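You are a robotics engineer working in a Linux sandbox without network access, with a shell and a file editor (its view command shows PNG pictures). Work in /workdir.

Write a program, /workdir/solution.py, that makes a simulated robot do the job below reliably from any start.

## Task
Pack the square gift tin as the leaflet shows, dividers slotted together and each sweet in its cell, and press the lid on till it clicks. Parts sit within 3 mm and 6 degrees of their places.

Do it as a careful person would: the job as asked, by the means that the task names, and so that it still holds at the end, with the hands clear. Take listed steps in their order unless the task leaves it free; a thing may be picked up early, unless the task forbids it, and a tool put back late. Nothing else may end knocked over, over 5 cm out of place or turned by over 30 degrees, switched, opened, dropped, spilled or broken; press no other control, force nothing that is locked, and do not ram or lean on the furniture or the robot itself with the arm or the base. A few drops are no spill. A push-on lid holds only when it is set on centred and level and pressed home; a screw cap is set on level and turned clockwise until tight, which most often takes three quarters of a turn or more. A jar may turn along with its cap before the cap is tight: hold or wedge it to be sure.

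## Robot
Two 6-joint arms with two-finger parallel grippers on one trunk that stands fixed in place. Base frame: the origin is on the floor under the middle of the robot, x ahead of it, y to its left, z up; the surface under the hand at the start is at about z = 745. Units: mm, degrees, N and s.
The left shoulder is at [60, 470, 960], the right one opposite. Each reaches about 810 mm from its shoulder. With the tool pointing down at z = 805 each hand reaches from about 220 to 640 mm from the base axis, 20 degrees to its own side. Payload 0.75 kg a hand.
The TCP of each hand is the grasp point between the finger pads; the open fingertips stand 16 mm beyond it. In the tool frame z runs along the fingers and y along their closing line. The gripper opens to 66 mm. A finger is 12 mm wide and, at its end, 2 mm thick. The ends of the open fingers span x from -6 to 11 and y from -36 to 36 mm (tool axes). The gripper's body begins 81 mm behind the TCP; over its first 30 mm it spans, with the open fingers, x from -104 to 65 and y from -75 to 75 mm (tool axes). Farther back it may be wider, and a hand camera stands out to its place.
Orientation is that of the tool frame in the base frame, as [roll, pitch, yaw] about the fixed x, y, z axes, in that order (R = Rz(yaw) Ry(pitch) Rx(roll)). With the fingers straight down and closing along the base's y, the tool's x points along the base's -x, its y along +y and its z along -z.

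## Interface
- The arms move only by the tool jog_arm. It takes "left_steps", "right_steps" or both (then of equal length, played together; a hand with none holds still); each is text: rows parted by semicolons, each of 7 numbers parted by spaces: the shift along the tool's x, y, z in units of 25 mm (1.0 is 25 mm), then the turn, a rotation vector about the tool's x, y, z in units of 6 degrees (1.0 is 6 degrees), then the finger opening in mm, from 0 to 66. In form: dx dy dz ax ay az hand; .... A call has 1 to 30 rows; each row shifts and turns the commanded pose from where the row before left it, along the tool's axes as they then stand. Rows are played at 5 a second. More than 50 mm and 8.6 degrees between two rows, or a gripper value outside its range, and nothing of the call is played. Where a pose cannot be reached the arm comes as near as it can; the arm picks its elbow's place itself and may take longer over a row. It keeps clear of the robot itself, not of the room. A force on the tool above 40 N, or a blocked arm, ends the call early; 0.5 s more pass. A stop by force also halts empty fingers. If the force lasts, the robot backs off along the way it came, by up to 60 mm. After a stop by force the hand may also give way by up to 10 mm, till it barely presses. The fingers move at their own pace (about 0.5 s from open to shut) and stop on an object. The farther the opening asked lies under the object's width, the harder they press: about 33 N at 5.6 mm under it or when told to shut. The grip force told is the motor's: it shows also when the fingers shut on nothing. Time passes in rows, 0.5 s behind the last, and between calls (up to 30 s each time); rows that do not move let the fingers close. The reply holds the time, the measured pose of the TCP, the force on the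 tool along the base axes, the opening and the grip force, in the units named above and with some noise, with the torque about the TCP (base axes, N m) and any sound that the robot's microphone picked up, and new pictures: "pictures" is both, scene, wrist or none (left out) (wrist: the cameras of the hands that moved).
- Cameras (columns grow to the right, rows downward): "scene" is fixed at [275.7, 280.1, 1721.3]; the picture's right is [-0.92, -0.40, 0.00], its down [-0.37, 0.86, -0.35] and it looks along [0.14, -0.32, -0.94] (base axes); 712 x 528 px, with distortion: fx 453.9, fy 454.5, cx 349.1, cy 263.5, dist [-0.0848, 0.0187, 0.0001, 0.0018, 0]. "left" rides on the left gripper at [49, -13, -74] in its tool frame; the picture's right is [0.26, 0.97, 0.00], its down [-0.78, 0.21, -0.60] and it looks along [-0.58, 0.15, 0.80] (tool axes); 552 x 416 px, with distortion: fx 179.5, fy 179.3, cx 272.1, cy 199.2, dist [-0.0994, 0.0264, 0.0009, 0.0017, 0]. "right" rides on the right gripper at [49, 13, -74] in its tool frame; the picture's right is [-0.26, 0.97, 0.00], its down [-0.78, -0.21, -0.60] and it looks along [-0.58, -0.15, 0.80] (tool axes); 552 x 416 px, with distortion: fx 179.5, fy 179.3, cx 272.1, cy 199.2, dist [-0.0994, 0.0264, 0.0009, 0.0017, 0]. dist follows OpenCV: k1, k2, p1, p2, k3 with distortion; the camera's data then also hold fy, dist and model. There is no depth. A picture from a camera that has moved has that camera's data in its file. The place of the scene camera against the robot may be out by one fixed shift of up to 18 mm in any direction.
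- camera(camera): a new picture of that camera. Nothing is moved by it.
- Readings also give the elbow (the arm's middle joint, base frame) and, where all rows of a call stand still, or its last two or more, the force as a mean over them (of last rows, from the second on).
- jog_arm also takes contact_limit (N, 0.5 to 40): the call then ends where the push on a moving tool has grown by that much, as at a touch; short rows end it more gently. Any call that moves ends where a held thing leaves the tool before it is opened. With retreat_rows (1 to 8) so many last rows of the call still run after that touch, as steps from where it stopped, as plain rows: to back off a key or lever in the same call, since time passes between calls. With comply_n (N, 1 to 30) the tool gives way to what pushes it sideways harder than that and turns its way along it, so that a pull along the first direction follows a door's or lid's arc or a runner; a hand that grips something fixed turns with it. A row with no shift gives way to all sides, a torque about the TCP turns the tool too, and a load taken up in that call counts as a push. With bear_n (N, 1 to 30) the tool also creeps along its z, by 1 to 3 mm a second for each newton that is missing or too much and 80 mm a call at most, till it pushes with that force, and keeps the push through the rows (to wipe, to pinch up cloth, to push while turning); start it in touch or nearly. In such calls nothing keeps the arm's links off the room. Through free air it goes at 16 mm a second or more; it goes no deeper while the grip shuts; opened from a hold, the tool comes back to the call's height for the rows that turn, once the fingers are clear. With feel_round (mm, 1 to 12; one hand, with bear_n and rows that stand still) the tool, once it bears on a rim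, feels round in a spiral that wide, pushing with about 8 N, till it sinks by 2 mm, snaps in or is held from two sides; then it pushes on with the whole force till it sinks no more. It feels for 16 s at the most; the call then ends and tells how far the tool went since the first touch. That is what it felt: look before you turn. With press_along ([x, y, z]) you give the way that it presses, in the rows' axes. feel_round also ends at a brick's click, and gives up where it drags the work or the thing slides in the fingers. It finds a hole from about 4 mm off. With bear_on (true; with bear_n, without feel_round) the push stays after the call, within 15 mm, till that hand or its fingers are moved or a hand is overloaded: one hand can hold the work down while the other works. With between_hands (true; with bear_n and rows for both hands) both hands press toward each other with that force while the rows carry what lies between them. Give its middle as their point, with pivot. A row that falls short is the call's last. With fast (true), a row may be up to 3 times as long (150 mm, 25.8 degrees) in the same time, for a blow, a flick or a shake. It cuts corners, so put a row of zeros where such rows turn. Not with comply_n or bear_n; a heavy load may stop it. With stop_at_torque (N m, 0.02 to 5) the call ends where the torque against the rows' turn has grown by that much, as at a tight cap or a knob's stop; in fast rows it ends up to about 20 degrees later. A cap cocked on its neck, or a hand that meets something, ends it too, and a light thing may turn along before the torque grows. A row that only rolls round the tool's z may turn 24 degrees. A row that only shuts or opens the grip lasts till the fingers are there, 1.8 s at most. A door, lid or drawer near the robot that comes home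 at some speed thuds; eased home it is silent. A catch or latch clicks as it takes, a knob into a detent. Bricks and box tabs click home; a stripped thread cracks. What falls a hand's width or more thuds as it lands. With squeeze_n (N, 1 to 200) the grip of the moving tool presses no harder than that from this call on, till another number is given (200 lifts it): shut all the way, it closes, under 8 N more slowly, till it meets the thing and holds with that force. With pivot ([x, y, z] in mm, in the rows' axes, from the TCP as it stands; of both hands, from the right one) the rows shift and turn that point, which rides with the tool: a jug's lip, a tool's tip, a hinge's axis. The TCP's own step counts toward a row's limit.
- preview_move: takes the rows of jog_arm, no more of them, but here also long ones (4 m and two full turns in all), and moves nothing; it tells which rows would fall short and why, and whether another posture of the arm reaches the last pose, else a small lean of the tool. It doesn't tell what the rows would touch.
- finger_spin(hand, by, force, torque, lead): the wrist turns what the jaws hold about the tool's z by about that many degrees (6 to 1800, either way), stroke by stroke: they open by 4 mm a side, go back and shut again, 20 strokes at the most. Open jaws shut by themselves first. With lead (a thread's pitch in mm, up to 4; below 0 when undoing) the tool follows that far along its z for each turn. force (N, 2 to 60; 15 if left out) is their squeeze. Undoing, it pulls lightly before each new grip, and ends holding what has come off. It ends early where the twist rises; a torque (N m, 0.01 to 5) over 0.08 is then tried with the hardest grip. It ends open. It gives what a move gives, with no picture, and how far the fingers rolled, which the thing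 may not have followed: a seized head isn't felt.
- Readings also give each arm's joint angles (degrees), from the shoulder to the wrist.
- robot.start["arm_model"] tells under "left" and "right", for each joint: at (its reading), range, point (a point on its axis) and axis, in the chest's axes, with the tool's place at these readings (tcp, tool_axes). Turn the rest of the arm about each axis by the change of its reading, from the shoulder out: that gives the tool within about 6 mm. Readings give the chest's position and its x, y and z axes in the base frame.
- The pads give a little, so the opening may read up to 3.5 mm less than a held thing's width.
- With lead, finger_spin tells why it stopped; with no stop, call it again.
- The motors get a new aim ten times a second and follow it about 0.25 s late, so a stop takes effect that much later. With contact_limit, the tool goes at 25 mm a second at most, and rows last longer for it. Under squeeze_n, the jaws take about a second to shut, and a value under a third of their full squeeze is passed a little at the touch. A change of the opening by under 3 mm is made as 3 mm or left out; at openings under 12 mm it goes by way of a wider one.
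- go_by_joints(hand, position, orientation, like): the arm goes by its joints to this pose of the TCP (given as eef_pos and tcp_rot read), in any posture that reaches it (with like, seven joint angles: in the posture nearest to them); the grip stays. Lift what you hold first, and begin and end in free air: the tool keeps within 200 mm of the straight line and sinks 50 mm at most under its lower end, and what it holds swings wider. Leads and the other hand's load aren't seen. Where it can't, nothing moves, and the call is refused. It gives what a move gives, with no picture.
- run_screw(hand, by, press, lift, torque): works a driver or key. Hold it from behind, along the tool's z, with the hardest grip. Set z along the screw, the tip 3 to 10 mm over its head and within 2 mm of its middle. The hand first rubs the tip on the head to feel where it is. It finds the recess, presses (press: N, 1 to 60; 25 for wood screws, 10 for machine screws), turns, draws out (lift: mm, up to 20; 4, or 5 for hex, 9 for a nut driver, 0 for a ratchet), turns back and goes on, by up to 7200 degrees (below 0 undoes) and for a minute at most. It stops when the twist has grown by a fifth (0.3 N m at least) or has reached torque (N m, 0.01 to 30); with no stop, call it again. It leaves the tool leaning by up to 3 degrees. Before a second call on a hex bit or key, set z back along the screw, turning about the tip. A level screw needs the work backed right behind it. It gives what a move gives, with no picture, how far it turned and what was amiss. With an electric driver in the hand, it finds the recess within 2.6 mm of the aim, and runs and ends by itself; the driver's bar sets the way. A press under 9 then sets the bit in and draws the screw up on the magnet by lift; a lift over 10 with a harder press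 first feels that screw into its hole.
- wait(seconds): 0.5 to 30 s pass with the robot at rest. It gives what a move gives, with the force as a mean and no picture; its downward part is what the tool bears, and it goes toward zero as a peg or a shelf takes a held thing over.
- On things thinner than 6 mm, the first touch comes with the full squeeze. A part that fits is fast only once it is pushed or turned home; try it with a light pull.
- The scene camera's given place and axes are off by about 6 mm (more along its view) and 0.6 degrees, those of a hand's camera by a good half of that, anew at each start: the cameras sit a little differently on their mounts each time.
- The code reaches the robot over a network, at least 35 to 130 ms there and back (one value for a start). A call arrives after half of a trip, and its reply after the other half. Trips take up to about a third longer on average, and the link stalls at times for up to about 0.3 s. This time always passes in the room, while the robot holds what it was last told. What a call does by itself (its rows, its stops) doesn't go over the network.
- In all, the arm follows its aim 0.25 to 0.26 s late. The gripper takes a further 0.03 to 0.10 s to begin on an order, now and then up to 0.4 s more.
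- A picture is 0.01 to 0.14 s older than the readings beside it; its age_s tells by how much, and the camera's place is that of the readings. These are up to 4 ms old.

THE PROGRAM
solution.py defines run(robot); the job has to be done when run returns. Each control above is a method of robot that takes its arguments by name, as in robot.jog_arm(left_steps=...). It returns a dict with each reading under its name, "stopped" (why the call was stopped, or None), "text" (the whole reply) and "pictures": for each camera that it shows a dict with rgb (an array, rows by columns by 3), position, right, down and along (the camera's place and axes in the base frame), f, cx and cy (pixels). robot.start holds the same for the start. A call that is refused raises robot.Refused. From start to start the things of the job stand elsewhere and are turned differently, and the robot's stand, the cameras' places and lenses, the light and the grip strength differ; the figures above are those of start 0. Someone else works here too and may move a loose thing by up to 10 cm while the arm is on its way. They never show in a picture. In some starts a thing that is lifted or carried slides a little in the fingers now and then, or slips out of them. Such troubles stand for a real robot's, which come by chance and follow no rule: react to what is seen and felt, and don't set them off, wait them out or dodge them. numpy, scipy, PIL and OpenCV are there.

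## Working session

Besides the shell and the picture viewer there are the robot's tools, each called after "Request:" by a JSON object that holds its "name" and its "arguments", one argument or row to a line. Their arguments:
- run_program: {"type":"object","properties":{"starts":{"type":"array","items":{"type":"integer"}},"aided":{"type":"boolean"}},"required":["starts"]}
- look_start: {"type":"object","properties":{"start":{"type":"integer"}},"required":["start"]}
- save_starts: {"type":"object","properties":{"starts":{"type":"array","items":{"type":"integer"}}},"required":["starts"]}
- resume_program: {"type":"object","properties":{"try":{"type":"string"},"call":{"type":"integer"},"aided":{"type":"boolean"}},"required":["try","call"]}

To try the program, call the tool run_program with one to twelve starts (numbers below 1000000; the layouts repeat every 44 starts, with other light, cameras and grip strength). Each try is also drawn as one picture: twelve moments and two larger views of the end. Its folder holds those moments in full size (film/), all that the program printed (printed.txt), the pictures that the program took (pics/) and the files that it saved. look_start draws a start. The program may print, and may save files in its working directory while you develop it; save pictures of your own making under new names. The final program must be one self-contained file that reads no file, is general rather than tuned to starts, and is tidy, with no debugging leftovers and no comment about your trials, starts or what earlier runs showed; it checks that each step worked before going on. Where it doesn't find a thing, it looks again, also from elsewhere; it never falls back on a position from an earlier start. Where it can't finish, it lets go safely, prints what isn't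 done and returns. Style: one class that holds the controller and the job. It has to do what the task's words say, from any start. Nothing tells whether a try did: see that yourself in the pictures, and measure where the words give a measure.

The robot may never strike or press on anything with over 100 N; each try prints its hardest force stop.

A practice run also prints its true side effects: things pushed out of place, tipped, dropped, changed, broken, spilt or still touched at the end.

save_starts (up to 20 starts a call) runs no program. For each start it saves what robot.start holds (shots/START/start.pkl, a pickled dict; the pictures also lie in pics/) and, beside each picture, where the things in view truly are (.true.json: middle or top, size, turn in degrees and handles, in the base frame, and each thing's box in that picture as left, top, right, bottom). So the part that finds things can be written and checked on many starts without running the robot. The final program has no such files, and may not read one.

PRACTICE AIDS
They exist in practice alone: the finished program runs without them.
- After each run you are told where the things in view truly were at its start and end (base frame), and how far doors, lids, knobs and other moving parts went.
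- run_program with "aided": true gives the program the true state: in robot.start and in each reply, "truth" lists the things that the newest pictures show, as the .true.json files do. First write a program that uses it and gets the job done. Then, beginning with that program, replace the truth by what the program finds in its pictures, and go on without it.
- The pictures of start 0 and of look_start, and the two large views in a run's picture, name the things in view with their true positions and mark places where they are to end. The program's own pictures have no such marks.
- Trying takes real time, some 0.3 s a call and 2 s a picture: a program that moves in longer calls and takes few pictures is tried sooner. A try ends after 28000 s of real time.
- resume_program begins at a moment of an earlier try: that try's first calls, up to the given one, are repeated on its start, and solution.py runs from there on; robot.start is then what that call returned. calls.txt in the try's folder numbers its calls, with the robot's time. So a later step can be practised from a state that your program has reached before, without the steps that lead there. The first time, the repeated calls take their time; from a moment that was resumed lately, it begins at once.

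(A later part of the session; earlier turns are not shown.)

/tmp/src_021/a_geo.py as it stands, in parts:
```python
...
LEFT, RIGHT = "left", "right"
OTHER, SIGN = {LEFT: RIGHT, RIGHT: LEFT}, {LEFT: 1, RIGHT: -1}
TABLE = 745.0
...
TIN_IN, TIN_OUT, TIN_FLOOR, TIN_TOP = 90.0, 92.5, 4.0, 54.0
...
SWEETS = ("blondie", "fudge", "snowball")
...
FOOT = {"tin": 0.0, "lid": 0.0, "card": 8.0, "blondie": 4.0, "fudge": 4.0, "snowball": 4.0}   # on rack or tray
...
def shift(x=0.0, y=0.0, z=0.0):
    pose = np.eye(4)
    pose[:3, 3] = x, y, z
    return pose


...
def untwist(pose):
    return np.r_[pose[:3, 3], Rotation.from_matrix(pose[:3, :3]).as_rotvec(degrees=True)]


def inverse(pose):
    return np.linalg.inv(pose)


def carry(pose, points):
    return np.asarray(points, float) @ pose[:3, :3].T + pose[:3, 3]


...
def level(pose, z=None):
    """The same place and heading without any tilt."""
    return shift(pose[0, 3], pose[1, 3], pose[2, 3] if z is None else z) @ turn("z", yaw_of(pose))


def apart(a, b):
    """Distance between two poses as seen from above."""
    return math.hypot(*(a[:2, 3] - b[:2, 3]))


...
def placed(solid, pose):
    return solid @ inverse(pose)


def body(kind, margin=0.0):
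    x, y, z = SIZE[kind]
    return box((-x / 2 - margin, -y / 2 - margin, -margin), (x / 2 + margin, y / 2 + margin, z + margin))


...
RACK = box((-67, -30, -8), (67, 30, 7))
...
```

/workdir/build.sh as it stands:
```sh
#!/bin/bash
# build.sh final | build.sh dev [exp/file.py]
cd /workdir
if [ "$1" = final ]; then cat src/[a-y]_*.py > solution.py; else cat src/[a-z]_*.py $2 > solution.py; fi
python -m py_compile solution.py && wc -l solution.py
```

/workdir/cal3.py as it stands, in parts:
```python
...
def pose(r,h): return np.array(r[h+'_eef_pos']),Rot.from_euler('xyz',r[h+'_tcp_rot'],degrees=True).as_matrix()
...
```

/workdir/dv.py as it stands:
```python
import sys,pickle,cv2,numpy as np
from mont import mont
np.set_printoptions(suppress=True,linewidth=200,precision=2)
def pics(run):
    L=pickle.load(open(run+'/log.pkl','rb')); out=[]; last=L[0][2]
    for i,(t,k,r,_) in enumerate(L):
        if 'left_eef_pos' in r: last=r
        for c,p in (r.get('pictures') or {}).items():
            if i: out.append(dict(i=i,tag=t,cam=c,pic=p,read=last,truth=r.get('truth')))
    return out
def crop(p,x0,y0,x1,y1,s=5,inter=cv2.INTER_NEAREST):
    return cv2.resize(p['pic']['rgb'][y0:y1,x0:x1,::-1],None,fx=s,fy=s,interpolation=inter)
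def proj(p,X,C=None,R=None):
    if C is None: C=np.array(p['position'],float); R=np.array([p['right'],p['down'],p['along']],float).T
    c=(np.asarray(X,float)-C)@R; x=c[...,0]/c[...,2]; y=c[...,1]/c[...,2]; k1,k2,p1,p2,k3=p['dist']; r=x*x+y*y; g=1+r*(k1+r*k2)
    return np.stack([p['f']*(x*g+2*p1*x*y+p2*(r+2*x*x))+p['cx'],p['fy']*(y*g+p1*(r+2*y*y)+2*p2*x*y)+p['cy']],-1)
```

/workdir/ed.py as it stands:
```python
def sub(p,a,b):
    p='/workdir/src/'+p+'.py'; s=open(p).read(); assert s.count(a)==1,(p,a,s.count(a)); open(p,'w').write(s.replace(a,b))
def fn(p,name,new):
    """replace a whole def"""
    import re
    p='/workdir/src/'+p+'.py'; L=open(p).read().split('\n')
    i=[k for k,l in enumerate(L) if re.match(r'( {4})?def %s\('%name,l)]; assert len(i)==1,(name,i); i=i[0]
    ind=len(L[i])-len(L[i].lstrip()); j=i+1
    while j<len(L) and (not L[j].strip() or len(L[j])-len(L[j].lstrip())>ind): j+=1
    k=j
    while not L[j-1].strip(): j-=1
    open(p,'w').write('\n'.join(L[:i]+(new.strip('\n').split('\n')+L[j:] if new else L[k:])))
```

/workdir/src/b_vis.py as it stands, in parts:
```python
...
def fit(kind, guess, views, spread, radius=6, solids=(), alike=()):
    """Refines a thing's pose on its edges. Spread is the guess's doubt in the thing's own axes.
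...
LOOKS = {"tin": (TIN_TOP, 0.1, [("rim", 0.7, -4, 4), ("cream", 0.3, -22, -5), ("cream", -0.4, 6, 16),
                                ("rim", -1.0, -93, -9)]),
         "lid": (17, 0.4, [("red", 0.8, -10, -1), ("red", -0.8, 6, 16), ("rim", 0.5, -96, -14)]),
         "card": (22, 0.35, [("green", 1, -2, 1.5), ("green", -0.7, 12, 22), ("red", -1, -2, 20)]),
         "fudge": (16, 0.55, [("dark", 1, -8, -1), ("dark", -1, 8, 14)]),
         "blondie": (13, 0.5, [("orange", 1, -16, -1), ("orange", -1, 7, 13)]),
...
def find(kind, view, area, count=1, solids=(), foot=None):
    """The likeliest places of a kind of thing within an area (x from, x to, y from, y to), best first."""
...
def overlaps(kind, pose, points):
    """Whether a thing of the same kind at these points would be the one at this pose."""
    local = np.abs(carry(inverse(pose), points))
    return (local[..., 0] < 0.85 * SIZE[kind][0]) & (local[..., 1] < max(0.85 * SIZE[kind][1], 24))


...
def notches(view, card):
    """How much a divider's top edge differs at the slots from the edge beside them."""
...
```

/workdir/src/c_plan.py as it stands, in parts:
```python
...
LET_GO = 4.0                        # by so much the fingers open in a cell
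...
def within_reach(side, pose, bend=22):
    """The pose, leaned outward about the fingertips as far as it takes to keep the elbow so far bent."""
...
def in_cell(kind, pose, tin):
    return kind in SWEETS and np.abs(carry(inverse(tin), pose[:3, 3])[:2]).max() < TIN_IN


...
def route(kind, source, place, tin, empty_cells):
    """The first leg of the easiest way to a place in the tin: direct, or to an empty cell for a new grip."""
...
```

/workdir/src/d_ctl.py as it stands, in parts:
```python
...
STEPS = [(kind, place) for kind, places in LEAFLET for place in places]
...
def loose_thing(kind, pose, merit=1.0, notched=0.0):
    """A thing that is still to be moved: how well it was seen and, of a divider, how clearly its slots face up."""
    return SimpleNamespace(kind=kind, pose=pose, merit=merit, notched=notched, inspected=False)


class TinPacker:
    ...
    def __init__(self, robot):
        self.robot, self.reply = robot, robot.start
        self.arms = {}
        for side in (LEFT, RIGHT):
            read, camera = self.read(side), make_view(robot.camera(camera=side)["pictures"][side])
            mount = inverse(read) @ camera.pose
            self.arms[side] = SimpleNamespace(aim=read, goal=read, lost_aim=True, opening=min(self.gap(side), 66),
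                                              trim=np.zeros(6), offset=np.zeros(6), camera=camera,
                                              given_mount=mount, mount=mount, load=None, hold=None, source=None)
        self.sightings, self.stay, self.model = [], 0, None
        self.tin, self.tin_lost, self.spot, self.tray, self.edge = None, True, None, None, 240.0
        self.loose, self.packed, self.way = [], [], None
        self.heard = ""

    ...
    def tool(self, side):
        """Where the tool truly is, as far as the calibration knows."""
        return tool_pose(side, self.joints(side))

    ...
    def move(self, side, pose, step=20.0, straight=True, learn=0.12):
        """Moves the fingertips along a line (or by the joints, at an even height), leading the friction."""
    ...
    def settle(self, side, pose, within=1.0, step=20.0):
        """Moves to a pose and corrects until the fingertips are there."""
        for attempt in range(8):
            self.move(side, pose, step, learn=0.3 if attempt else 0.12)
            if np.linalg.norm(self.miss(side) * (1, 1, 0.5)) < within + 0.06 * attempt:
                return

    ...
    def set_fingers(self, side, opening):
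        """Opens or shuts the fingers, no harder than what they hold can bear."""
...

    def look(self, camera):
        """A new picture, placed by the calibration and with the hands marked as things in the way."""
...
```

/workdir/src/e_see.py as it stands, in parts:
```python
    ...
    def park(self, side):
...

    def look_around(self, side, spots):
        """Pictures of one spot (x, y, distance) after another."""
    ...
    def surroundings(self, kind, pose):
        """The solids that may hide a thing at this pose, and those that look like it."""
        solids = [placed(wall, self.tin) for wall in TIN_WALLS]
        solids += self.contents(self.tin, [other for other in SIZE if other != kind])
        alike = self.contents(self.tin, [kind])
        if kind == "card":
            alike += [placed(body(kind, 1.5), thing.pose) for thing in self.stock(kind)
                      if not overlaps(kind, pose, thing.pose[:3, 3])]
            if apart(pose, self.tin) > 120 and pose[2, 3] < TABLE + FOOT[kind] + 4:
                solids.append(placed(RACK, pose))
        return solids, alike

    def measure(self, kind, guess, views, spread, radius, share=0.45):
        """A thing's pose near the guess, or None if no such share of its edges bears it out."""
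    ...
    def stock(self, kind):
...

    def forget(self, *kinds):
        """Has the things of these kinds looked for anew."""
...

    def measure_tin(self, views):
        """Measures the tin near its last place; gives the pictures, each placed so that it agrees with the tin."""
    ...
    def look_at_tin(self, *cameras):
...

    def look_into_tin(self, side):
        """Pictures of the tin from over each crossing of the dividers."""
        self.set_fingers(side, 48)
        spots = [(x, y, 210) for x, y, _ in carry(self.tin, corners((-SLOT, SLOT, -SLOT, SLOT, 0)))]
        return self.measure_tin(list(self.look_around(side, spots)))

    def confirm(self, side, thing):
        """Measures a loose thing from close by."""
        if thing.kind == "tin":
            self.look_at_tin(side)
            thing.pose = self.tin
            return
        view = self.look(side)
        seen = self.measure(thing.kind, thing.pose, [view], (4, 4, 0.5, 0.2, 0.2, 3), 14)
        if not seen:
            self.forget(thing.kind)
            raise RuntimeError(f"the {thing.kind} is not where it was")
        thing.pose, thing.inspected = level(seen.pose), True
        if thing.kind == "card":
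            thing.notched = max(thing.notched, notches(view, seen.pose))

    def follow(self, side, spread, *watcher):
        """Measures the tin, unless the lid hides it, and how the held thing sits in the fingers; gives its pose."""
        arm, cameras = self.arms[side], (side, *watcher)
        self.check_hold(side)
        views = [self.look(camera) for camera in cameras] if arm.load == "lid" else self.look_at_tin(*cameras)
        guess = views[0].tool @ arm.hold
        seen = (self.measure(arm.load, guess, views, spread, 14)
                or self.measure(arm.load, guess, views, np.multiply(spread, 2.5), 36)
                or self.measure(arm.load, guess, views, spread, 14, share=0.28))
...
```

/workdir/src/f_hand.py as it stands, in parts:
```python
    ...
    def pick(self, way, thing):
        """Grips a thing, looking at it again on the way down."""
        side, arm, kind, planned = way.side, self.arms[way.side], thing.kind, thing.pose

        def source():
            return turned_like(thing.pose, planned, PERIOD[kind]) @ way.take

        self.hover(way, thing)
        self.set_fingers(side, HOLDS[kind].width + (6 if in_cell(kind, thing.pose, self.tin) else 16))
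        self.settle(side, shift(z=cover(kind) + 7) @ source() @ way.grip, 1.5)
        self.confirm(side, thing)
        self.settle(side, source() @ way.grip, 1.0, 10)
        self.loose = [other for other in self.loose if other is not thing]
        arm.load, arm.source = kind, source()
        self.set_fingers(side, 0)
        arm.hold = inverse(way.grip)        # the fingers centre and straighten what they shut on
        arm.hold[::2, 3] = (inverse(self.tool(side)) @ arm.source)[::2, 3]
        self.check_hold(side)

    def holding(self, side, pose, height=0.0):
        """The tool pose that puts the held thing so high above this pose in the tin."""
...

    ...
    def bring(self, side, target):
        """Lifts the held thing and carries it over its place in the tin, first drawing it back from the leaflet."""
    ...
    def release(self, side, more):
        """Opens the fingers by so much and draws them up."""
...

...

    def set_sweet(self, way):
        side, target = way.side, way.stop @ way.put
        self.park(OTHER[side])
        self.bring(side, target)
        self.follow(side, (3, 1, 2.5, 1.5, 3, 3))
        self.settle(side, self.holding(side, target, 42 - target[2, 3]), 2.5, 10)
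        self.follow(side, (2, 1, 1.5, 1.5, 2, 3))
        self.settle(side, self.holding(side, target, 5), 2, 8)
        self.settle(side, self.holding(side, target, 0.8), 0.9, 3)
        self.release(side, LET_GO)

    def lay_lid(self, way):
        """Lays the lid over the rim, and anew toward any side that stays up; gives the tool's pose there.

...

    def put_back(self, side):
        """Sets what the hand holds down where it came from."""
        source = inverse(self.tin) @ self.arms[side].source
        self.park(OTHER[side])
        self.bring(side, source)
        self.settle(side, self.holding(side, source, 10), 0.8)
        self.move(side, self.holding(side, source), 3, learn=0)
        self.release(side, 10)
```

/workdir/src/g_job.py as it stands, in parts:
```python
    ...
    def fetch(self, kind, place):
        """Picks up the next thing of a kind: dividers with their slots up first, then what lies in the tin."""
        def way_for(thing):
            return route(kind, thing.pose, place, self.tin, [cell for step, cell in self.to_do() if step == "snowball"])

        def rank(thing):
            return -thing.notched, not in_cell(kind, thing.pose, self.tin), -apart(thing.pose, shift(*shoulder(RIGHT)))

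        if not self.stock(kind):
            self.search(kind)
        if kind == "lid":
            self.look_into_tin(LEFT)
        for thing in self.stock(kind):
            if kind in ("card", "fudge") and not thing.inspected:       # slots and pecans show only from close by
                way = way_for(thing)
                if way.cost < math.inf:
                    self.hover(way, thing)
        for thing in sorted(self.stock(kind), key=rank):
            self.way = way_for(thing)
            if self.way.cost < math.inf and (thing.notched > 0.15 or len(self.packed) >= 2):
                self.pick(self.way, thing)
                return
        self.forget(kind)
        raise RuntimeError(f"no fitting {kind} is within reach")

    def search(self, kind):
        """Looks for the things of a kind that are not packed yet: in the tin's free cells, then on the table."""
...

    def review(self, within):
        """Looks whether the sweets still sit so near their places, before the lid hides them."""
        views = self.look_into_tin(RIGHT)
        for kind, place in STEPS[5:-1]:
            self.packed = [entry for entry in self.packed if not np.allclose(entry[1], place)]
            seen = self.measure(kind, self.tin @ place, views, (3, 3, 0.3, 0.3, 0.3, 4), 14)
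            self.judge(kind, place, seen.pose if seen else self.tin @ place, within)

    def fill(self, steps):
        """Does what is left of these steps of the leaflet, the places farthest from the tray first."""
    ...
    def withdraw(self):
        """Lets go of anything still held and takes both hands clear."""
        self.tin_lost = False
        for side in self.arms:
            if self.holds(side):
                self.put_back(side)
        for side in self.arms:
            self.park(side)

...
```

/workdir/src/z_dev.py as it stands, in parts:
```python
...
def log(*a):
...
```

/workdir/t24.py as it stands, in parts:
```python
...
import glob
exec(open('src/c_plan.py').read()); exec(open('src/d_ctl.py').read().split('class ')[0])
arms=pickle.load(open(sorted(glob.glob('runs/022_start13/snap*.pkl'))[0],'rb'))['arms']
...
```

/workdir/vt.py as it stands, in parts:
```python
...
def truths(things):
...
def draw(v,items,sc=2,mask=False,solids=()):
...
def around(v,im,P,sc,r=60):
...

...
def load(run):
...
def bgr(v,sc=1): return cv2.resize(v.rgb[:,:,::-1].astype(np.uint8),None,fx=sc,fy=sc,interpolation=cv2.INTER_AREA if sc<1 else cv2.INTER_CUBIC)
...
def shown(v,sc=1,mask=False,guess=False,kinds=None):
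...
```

```bash
cd /workdir && cat > /tmp/e1.py <<'E'
from ed import *
fn('src/e_see.py','look_into_tin','''    def look_into_tin(self, *sides):
        """Pictures of the tin from over each of its quarters."""
        views, (x, y) = [], self.tin[:2, 3]
        for side in sides:
            self.set_fingers(side, 48)
            views += self.look_around(side, itertools.product((x - 30, x + 70), (y - 30, y + 30), [210]))
        return self.measure_tin(views)
''')
sub('src/e_see.py','''        if kind == "card":
            alike += [placed(body(kind, 1.5), thing.pose) for thing in self.stock(kind)
                      if not overlaps(kind, pose, thing.pose[:3, 3])]
            if apart(pose, self.tin) > 120 and pose[2, 3] < TABLE + FOOT[kind] + 4:
                solids.append(placed(RACK, pose))
''','''        if kind in ("card", "blondie"):
            alike += [placed(body(kind, 1.5), thing.pose) for thing in self.stock(kind)
                      if not overlaps(kind, pose, thing.pose[:3, 3]) or thing.pose[2, 3] < pose[2, 3] - 12]
        if kind == "card" and apart(pose, self.tin) > 120 and pose[2, 3] < TABLE + FOOT[kind] + 4:
            solids.append(placed(RACK, pose))
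''')
sub('src/f_hand.py','''        arm.load, arm.source = kind, source()
''','''        arm.load, arm.source = kind, source()
        if kind in SWEETS and not in_cell(kind, thing.pose, self.tin):
            self.vacant = thing.pose
''')
fn('src/f_hand.py','set_sweet','''    def set_sweet(self, way):
        """Lowers a sweet into its cell. It must not rub on one that lies under it, which would go along."""
        side, target = way.side, way.stop @ way.put
        air = 3.0 if way.stop[2, 3] > TIN_FLOOR + 1 else 0.8
        self.park(OTHER[side])
        self.bring(side, target)
        self.follow(side, (3, 1, 2.5, 1.5, 3, 3))
        self.settle(side, self.holding(side, target, 42 - target[2, 3]), 2.5, 10)
        self.follow(side, (2, 1, 1.5, 1.5, 2, 3))
        self.settle(side, self.holding(side, target, air + 4), 2, 8)
        self.settle(side, self.holding(side, target, air), 0.9, 3)
        self.release(side, LET_GO)
''')
fn('src/f_hand.py','put_back','''    def set_down(self, side, pose):
        """Sets what the hand holds down outside the tin."""
        target = inverse(self.tin) @ pose
        self.park(OTHER[side])
        self.bring(side, target)
        self.settle(side, self.holding(side, target, 10), 0.8)
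        self.move(side, self.holding(side, target), 3, learn=0)
        self.release(side, 10)

    def unstack(self, thing):
        """Takes the upper blondie back to the tray, to get at the one under it."""
        self.way = route(thing.kind, thing.pose, inverse(self.tin) @ self.vacant, self.tin, [])
        if self.way.cost == math.inf:
            raise RuntimeError("the tray is out of reach")
        self.pick(self.way, thing)
        self.set_down(self.way.side, self.vacant @ self.way.put)
        self.loose.append(loose_thing(thing.kind, self.vacant))
''')
sub('src/g_job.py','''                self.put_back(side)''','''                self.set_down(side, self.arms[side].source)''')
sub('src/g_job.py','''        for thing in self.stock(kind):
            if kind in ("card", "fudge") and''','''        for thing in self.stock(kind):
            if kind == "blondie" and thing.pose[2, 3] > TABLE + place[2, 3] + 12:
                self.unstack(thing)
            if kind in ("card", "fudge") and''')
fn('src/g_job.py','review','''    def review(self, within):
        """Looks whether the sweets still sit so near their places, before the lid hides them."""
        views = self.look_into_tin(RIGHT, LEFT)
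        for kind, place in STEPS[4:-1]:
            self.packed = [entry for entry in self.packed if not np.allclose(entry[1], place)]
            seen = self.measure(kind, self.tin @ place, views, (3, 3, 0.3, 0.3, 0.3, 4), 14)
            in_the_way = kind == "blondie" and self.stock(kind)
            self.judge(kind, place, seen.pose if seen else self.tin @ place, 0 if in_the_way else within)
''')
sub('src/d_ctl.py','''        self.tin, self.tin_lost, self.spot, self.tray, self.edge = None, True, None, None, 240.0
''','''        self.tin, self.tin_lost, self.spot = None, True, None
        self.tray, self.vacant, self.edge = None, None, 240.0
''')
E
PYTHONPATH=.:$PYTHONPATH python /tmp/e1.py
cat > exp/unstack.py <<'E'
class Dev2(Dev):
    forced = False
    def judge(s, kind, place, pose, within):
        first = kind == "blondie" and place[2, 3] < 10 and abs(within - 2.1) < 1e-6 and len(s.packed) > 8
        if first and not s.forced and int(s.robot.start["left_eef_pos"][0]) % 3 == 0:
            s.forced = True; within = 0; print("forced unstack")
        super().judge(kind, place, pose, within)
Dev = Dev2
E
./build.sh dev exp/unstack.py; ./tr.sh 023_start44 6 | cut -c1-170; ./tr.sh 023_start25 12 | cut -c1-170; grep -B22 -m1 TROUBLE runs/023_start25/log.txt | grep -E "fit|learn" | cut -c1-150
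```

```text
1695 solution.py
 fit card [67, 68] at [334.4 -43.3 750.1] -1.9 d [0. -0. -0.1 0. 0.4 -0.1] n 84 0.65
 follow card in tin [-0.99 30.55 5.56] [-0.21 0.38 -179.82] tip [-0.3 -0.09 11.7]
 OFFSET card [0. 30. 4.] [0.99 -0.55 1.56 -0.22 0.38 0.18]
SNAP 208 ('card', array([-30., 0., 4.])) t 448
 PICK left card [404. 295.] [-30. 0.] cost 2.0 lean 4 roll 0 0 yaw -70 turn -180 notch 0.07
 fit card [69] at [404.5 295. 752.6] 109.5 d [0.2 -0.2 -0. -0. -0. -0.] n 27 0.44
TROUBLE the card is not where it was
--
 fit card [72] at [404.4 676. 753.3] 80.8 d [7.7 -4.9 0.3 0. -0. 2.8] n 20 0.25
 fit card [72] at [412.2 715.2 753.4] 78.4 d [-0.1 -1.5 0.1 0.1 -0. -2.4] n 19 0.29
 fit card [72] at [452.2 673.9 753.3] 74.6 d [6. -4.5 0.3 0. -0. 2.6] n 16 0.20
 stock [('card', [367.0, 280.0], 110, 0.6), ('card', [405.0, 293.0], 110, 0.37)]
 fit card [73] at [367.3 281. 752.9] 109.6 d [1.1 -0.8 -0. -0. -0. -0.7] n 36 0.58
 fit card [74] at [405.1 294.7 752.8] 109.5 d [1. -0.9 -0. -0. -0. -0.] n 27 0.44
TROUBLE the card is not where it was
 fit fingers [1] at [455.5 288.9 998.9] 155.5 d [4.2 -0.7 1.6 -0. -0. 0.3] n 46 1.00
 fit fingers [2] at [455.2 -292.4 999.9] -155.7 d [3. 2.1 0.4 0. -0. -0.2] n 46 1.00
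TROUBLE the right camera cannot measure the tin
    fit tin [4] at [571.1 250.1 723.4] 85.6 d [  2.    6.5 -21.6   4.4  -0.1   0.8] n 99 0.39
    fit tin [4] at [712.  164.8 746. ] 86.0 d [-0.1 -3.   1.   0.6 -0.4 -1. ] n 33 0.52
    fit tin [4] at [425.3 -19.  743.2] 106.9 d [ 2.4  1.1 -1.8 -0.8  0.9  1.9] n 15 0.33
    fit tin [5] at [561.2 217.1 748.1] 80.6 d [-31.8  13.4   3.1  -1.3   3.9  -4.2] n 85 0.40
    fit tin [5] at [378.7 208.6 742.2] 83.3 d [ -0.2 -11.7  -2.8 -13.6   0.8  -0.6] n 56 0.67
    fit tin [5] at [432.4 -48.5 743.9] 105.0 d [-4.  -1.4 -1.1  1.8  1.4 -0. ] n 61 1.00
    fit tin [6] at [573.3 234.5 733.4] 83.8 d [-13.4   2.9 -11.6   2.6   2.2  -1.1] n 72 0.32
    fit tin [6] at [683.2 157.4 742.1] 84.9 d [ 7.2  2.6 -2.9  2.7  0.9  0.9] n 41 0.39
    fit tin [6] at [ 669.5 -250.1  745.4] 59.5 d [-1.2 -0.1  0.4 -0.2 -0.2 -0.5] n 39 0.56
    fit tin [7] at [564.6 244.4 732.1] 85.0 d [ -4.3  12.4 -12.9   2.6   2.7   0.1] n 65 0.29
    fit tin [7] at [364.5 231.3 734.8] 86.4 d [  0.4  -0.4 -10.2  -0.6  -3.3  -0.7] n 49 0.36
    fit tin [8] at [556.6 230.6 733.3] 85.0 d [-18.8  19.2 -11.7   3.8  -0.5   0.2] n 131 0.55
    fit tin [8] at [714.2 166.2 753.6] 85.7 d [-6.9 -9.   8.6 -5.8  0.8  1.7] n 52 0.28
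    fit tin [8] at [353.6 213.1 744. ] 120.4 d [ 2.1 -2.8 -1.   1.4 -0.7  3.4] n 25 0.11
    fit tin [9] at [568.3 267.9 731.7] 85.9 d [ 19.4  10.9 -13.3   3.7   0.7   1.1] n 81 0.39
    fit tin [9] at [426.6 -34.9 745.9] 108.2 d [ 2.1  2.9  0.9  2.9 -0.2  0.2] n 86 1.00
    fit tin [9] at [688.6 159.  745.3] 86.9 d [-0.  -0.6  0.3  0.2 -0.  -0.1] n 29 0.56Traceback (most recent call last):
  File "/tmp/e1.py", line 2, in <module>
    fn('src/e_see.py','look_into_tin','''    def look_into_tin(self, *sides):
    ~~^^^^^^^^^^^^^^^^^^^^^^^^^^^^^^^^^^^^^^^^^^^^^^^^^^^^^^^^^^^^^^^^^^^^^^^
            """Pictures of the tin from over each of its quarters."""
            ^^^^^^^^^^^^^^^^^^^^^^^^^^^^^^^^^^^^^^^^^^^^^^^^^^^^^^^^^
    ...<4 lines>...
            return self.measure_tin(views)
            ^^^^^^^^^^^^^^^^^^^^^^^^^^^^^^
    ''')
    ^^^^
  File "/workdir/ed.py", line 6, in fn
    p='/workdir/src/'+p+'.py'; L=open(p).read().split('\n')
                                 ~~~~^^^
FileNotFoundError: [Errno 2] No such file or directory: '/workdir/src/src/e_see.py.py'
```

```bash
cd /workdir && sed -i -E "s#'src/([a-z_]+)\.py'#'\1'#" /tmp/e1.py && PYTHONPATH=.:$PYTHONPATH python /tmp/e1.py; grep -m4 "fit tin" runs/023_start25/log.txt | cut -c1-150; cat > /tmp/x.py <<'E'
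from vt import *
V=load('023_start25'); print(truths(V[0].truth)['tin'][0][:3,3],truths(V[0].truth)['lid'][0][:3,3])
a=shown(V[0],1.5)
V=load('023_start44')
b=shown(V[69],1.9)
cv2.imwrite('v/a.png',np.hstack([a[:790],b[:790]]))
E
PYTHONPATH=.:$PYTHONPATH python /tmp/x.py
```

```text
    fit tin [0] at [578.7 250.7 721.4] 84.8 d [  8.8  -9.9 -23.6  -1.1  -3.5   0.8] n 191 0.99
    fit tin [3] at [558.4 243.1 738.6] 87.9 d [-6.1 18.5 -6.4  4.  -0.1  3. ] n 67 0.32
    fit tin [3] at [683.8 182.6 744.2] 86.2 d [-0.4  1.2 -0.8  1.   1.6 -0.8] n 53 0.35
    fit tin [3] at [425.6 -36.4 743.7] 108.7 d [ 0.1  1.5 -1.3  2.8  0.5  0.7] n 78 1.00
[431. -28. 745.] [565. 249. 745.]
```

View /workdir/v/a.png

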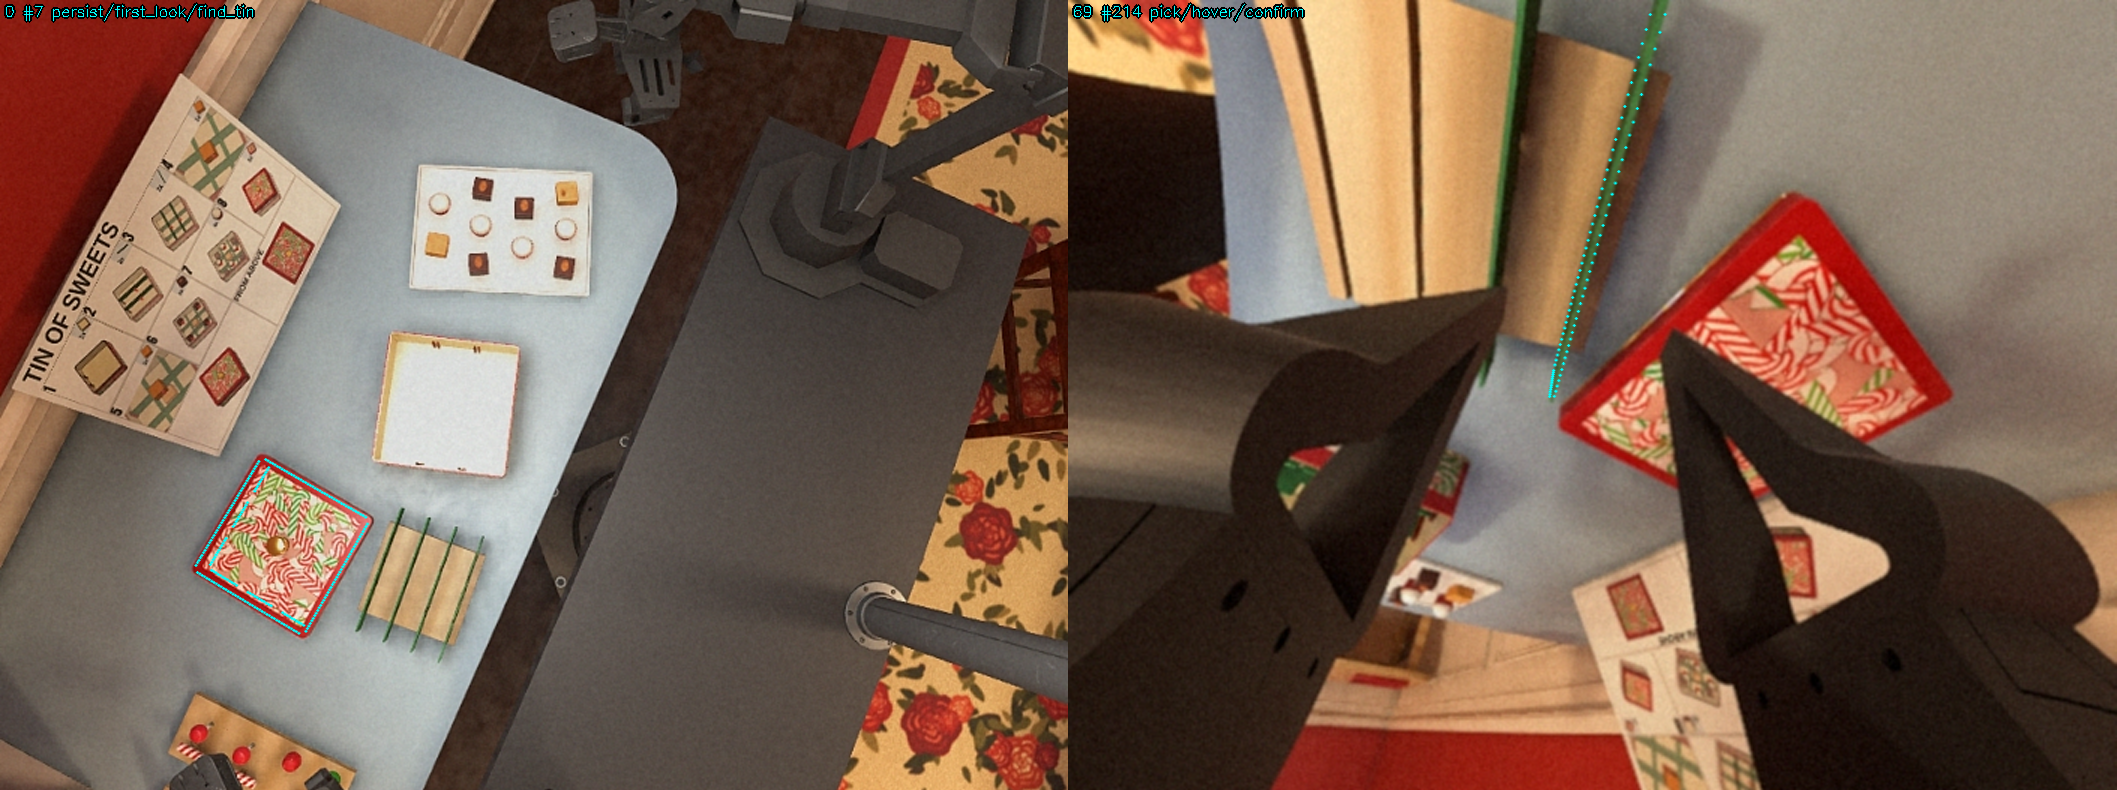

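```bash
cd /workdir && cat > /tmp/x.py <<'E'
from vt import *
import glob
np.set_printoptions(precision=2,suppress=True,linewidth=200)
base=LOOKS['tin']
alt=(base[0],-9,base[2]+[("red",-1.0,-10,-4)])
res=[]
for r in sorted(glob.glob('runs/02[0-3]*/views.pkl')):
    d=pickle.load(open(r,'rb'))[0]; v=SimpleNamespace(**d); v.rgb=v.rgb.astype(np.float32)
    if v.side or not v.truth: continue
    T=truths(v.truth); row=[]
    if 'tin' not in T: print(r,'no tin'); continue
    for L in ((base[0],-9,base[2]),alt):
        LOOKS['tin']=L; P=find('tin',v,(280,740,-300,300),3)
        row+=[max([s for s,p in P if apart(p,T['tin'][0])<40],default=-1),max([s for s,p in P if apart(p,T['tin'][0])>=40],default=-1)]
    print(r.split('/')[1],np.array(row),end=' | ')
V=load('023_start44'); v=V[69]; k,p,g=v.fits[-1]; P=v.pose@p
cv2.imwrite('v/a.png',np.hstack([around(v,bgr(v,4),carry(P,(0,0,28)),4,110)[:,250:650],around(v,draw(v,[(k,P)],4,solids=[placed(RACK,P)]),carry(P,(0,0,28)),4,110)[:,250:650]]))
for sp in ((4,4,.5,.2,.2,3),(4,4,.5,3,.2,3)):
    s=fit('card',v.pose@g,[v],sp,14,[placed(RACK,P)]); print(s.count,s.share,untwist(inverse(P)@s.pose))
E
PYTHONPATH=.:$PYTHONPATH python /tmp/x.py; cat > /tmp/y.py <<'E'
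import re,glob,pickle,numpy as np
S={}
for r in sorted(glob.glob('runs/02[23]*/log.txt')):
    tags=[v['tag'] for v in pickle.load(open(r.replace('log.txt','views.pkl'),'rb'))]
    best={}
    for l in open(r):
        m=re.search(r'fit (\w+) \[(\d+)\].* n (\d+) ([\d.]+)',l)
        if m and tags[int(m[2])].endswith('confirm'): best[m[1],m[2]]=max(best.get((m[1],m[2]),(0,0)),(float(m[4]),int(m[3])))
    for (k,i),s in best.items(): S.setdefault(k,[]).append(s)
for k,s in S.items(): print(k,len(s),sorted(s)[:14])
E
echo; python /tmp/y.py
```

```text
020_start10 [0.47 0.21 0.45 0.18] | 020_start2 [0.49 0.19 0.49 0.15] | 020_start3 [-1.    0.19 -1.    0.18] | 020_start4 [0.25 0.22 0.25 0.2 ] | 020_start5 [0.34 0.25 0.34 0.25] | 020_start7 [0.44 0.19 0.43 0.18] | 020_start8 [0.59 0.14 0.58 0.11] | 020_start9 [0.17 0.18 0.17 0.15] | 021_start3 [0.39 0.18 0.39 0.18] | 021_start5 [0.34 0.25 0.34 0.25] | 021_start7 [0.44 0.19 0.43 0.18] | 021_start8 [0.59 0.14 0.58 0.11] | 021_start9 [0.34 0.24 0.34 0.19] | 022_start12 [0.34 0.18 0.34 0.16] | 022_start13 [0.54 0.14 0.53 0.13] | 022_start14 [-1.    0.16 -1.    0.13] | 022_start16 [0.55 0.2  0.55 0.16] | 022_start17 [0.48 0.16 0.41 0.07] | 022_start21 [0.59 0.1  0.58 0.1 ] | 022_start22 [0.31 0.28 0.31 0.28] | 022_start23 [0.61 0.25 0.59 0.23] | 022_start24 [0.43 0.19 0.42 0.18] | 022_start3 [0.39 0.18 0.39 0.18] | 022_start8 [0.59 0.14 0.58 0.11] | 023_start12 [0.34 0.18 0.34 0.16] | 023_start13 [0.55 0.14 0.53 0.12] | 023_start22 [0.31 0.28 0.31 0.28] | 023_start23 [0.61 0.25 0.59 0.23] | 023_start25 [0.23 0.3  0.23 0.23] | 023_start27 [0.42 0.22 0.41 0.21] | 023_start28 [0.29 0.27 0.29 0.26] | 023_start29 [0.4  0.17 0.4  0.16] | 023_start30 [0.44 0.39 0.44 0.22] | 023_start31 [0.48 0.25 0.48 0.23] | 023_start44 [0.57 0.23 0.55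 0.23] | 27.0 0.4426229508196721 [-0. -0.  0. -0. -0.  0.]
27.0 0.4426229508196721 [-0.02 -0.02  0.   -0.08 -0.    0.  ]

card 292 [(0.44, 27), (0.44, 27), (0.47, 29), (0.5, 32), (0.52, 33), (0.53, 30), (0.55, 36), (0.56, 34), (0.56, 35), (0.57, 23), (0.57, 35), (0.57, 39), (0.58, 34), (0.58, 36)]
blondie 126 [(0, 0), (0, 0), (0.13, 11), (0.22, 22), (0.35, 29), (0.35, 29), (0.36, 30), (0.36, 30), (0.36, 30), (0.36, 30), (0.57, 47), (0.6, 50), (0.66, 55), (0.69, 57)]
fudge 392 [(0, 0), (0.06, 5), (0.06, 5), (0.13, 12), (0.24, 22), (0.56, 50), (0.62, 56), (0.65, 50), (0.7, 63), (0.72, 65), (0.73, 66), (0.73, 66), (0.73, 66), (0.74, 57)]
snowball 190 [(0.47, 25), (0.51, 27), (0.53, 29), (0.55, 36), (0.56, 32), (0.56, 33), (0.56, 34), (0.57, 35), (0.58, 31), (0.59, 32), (0.59, 34), (0.61, 33), (0.62, 33), (0.62, 37)]
lid 44 [(0.77, 140), (0.8, 166), (0.82, 155), (0.85, 138), (0.85, 140), (0.85, 149), (0.85, 157), (0.85, 182), (0.86, 145), (0.87, 128), (0.87, 148), (0.87, 176), (0.88, 138), (0.88, 156)]
```

View /workdir/v/a.png

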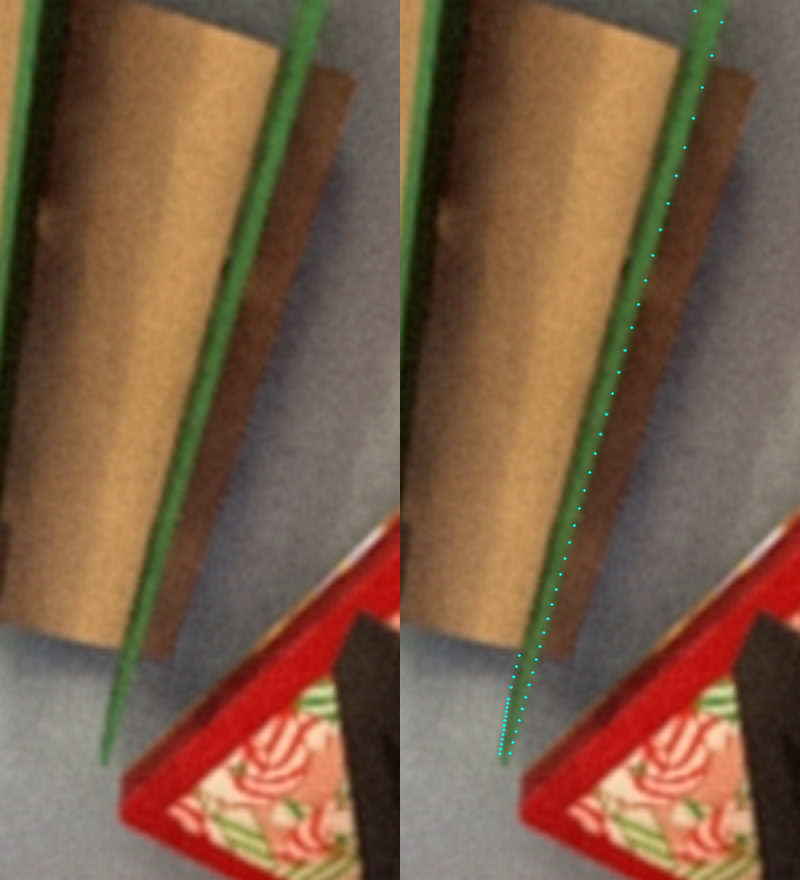

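```bash
cd /workdir && cat > /tmp/e2.py <<'E'
from ed import *
sub('b_vis','''("rim", -1.0, -93, -9)]),''','''("rim", -1.0, -93, -9), ("red", -1.5, -10, -4)]),''')
fn('e_see','confirm','''    def confirm(self, side, thing):
        """Measures a loose thing from close by, and from either side if it does not show well."""
        if thing.kind == "tin":
            self.look_at_tin(side)
            thing.pose = self.tin
            return
        here = self.tool(side)
        for aside in (0, 14, -14):
            if aside:
                self.move(side, within_reach(side, shift(z=15) @ here @ shift(y=aside)))
            view = self.look(side)
            seen = self.measure(thing.kind, thing.pose, [view], (4, 4, 0.5, 0.2, 0.2, 3), 14)
            if seen:
                break
        else:
            self.forget(thing.kind)
            raise RuntimeError(f"the {thing.kind} is not where it was")
        if aside:
            self.move(side, here)
        thing.pose, thing.inspected = level(seen.pose), True
        if thing.kind == "card":
            thing.notched = max(thing.notched, notches(view, seen.pose))
''')
E
PYTHONPATH=.:$PYTHONPATH python /tmp/e2.py; ./build.sh dev exp/unstack.py
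```

```text
1722 solution.py
```

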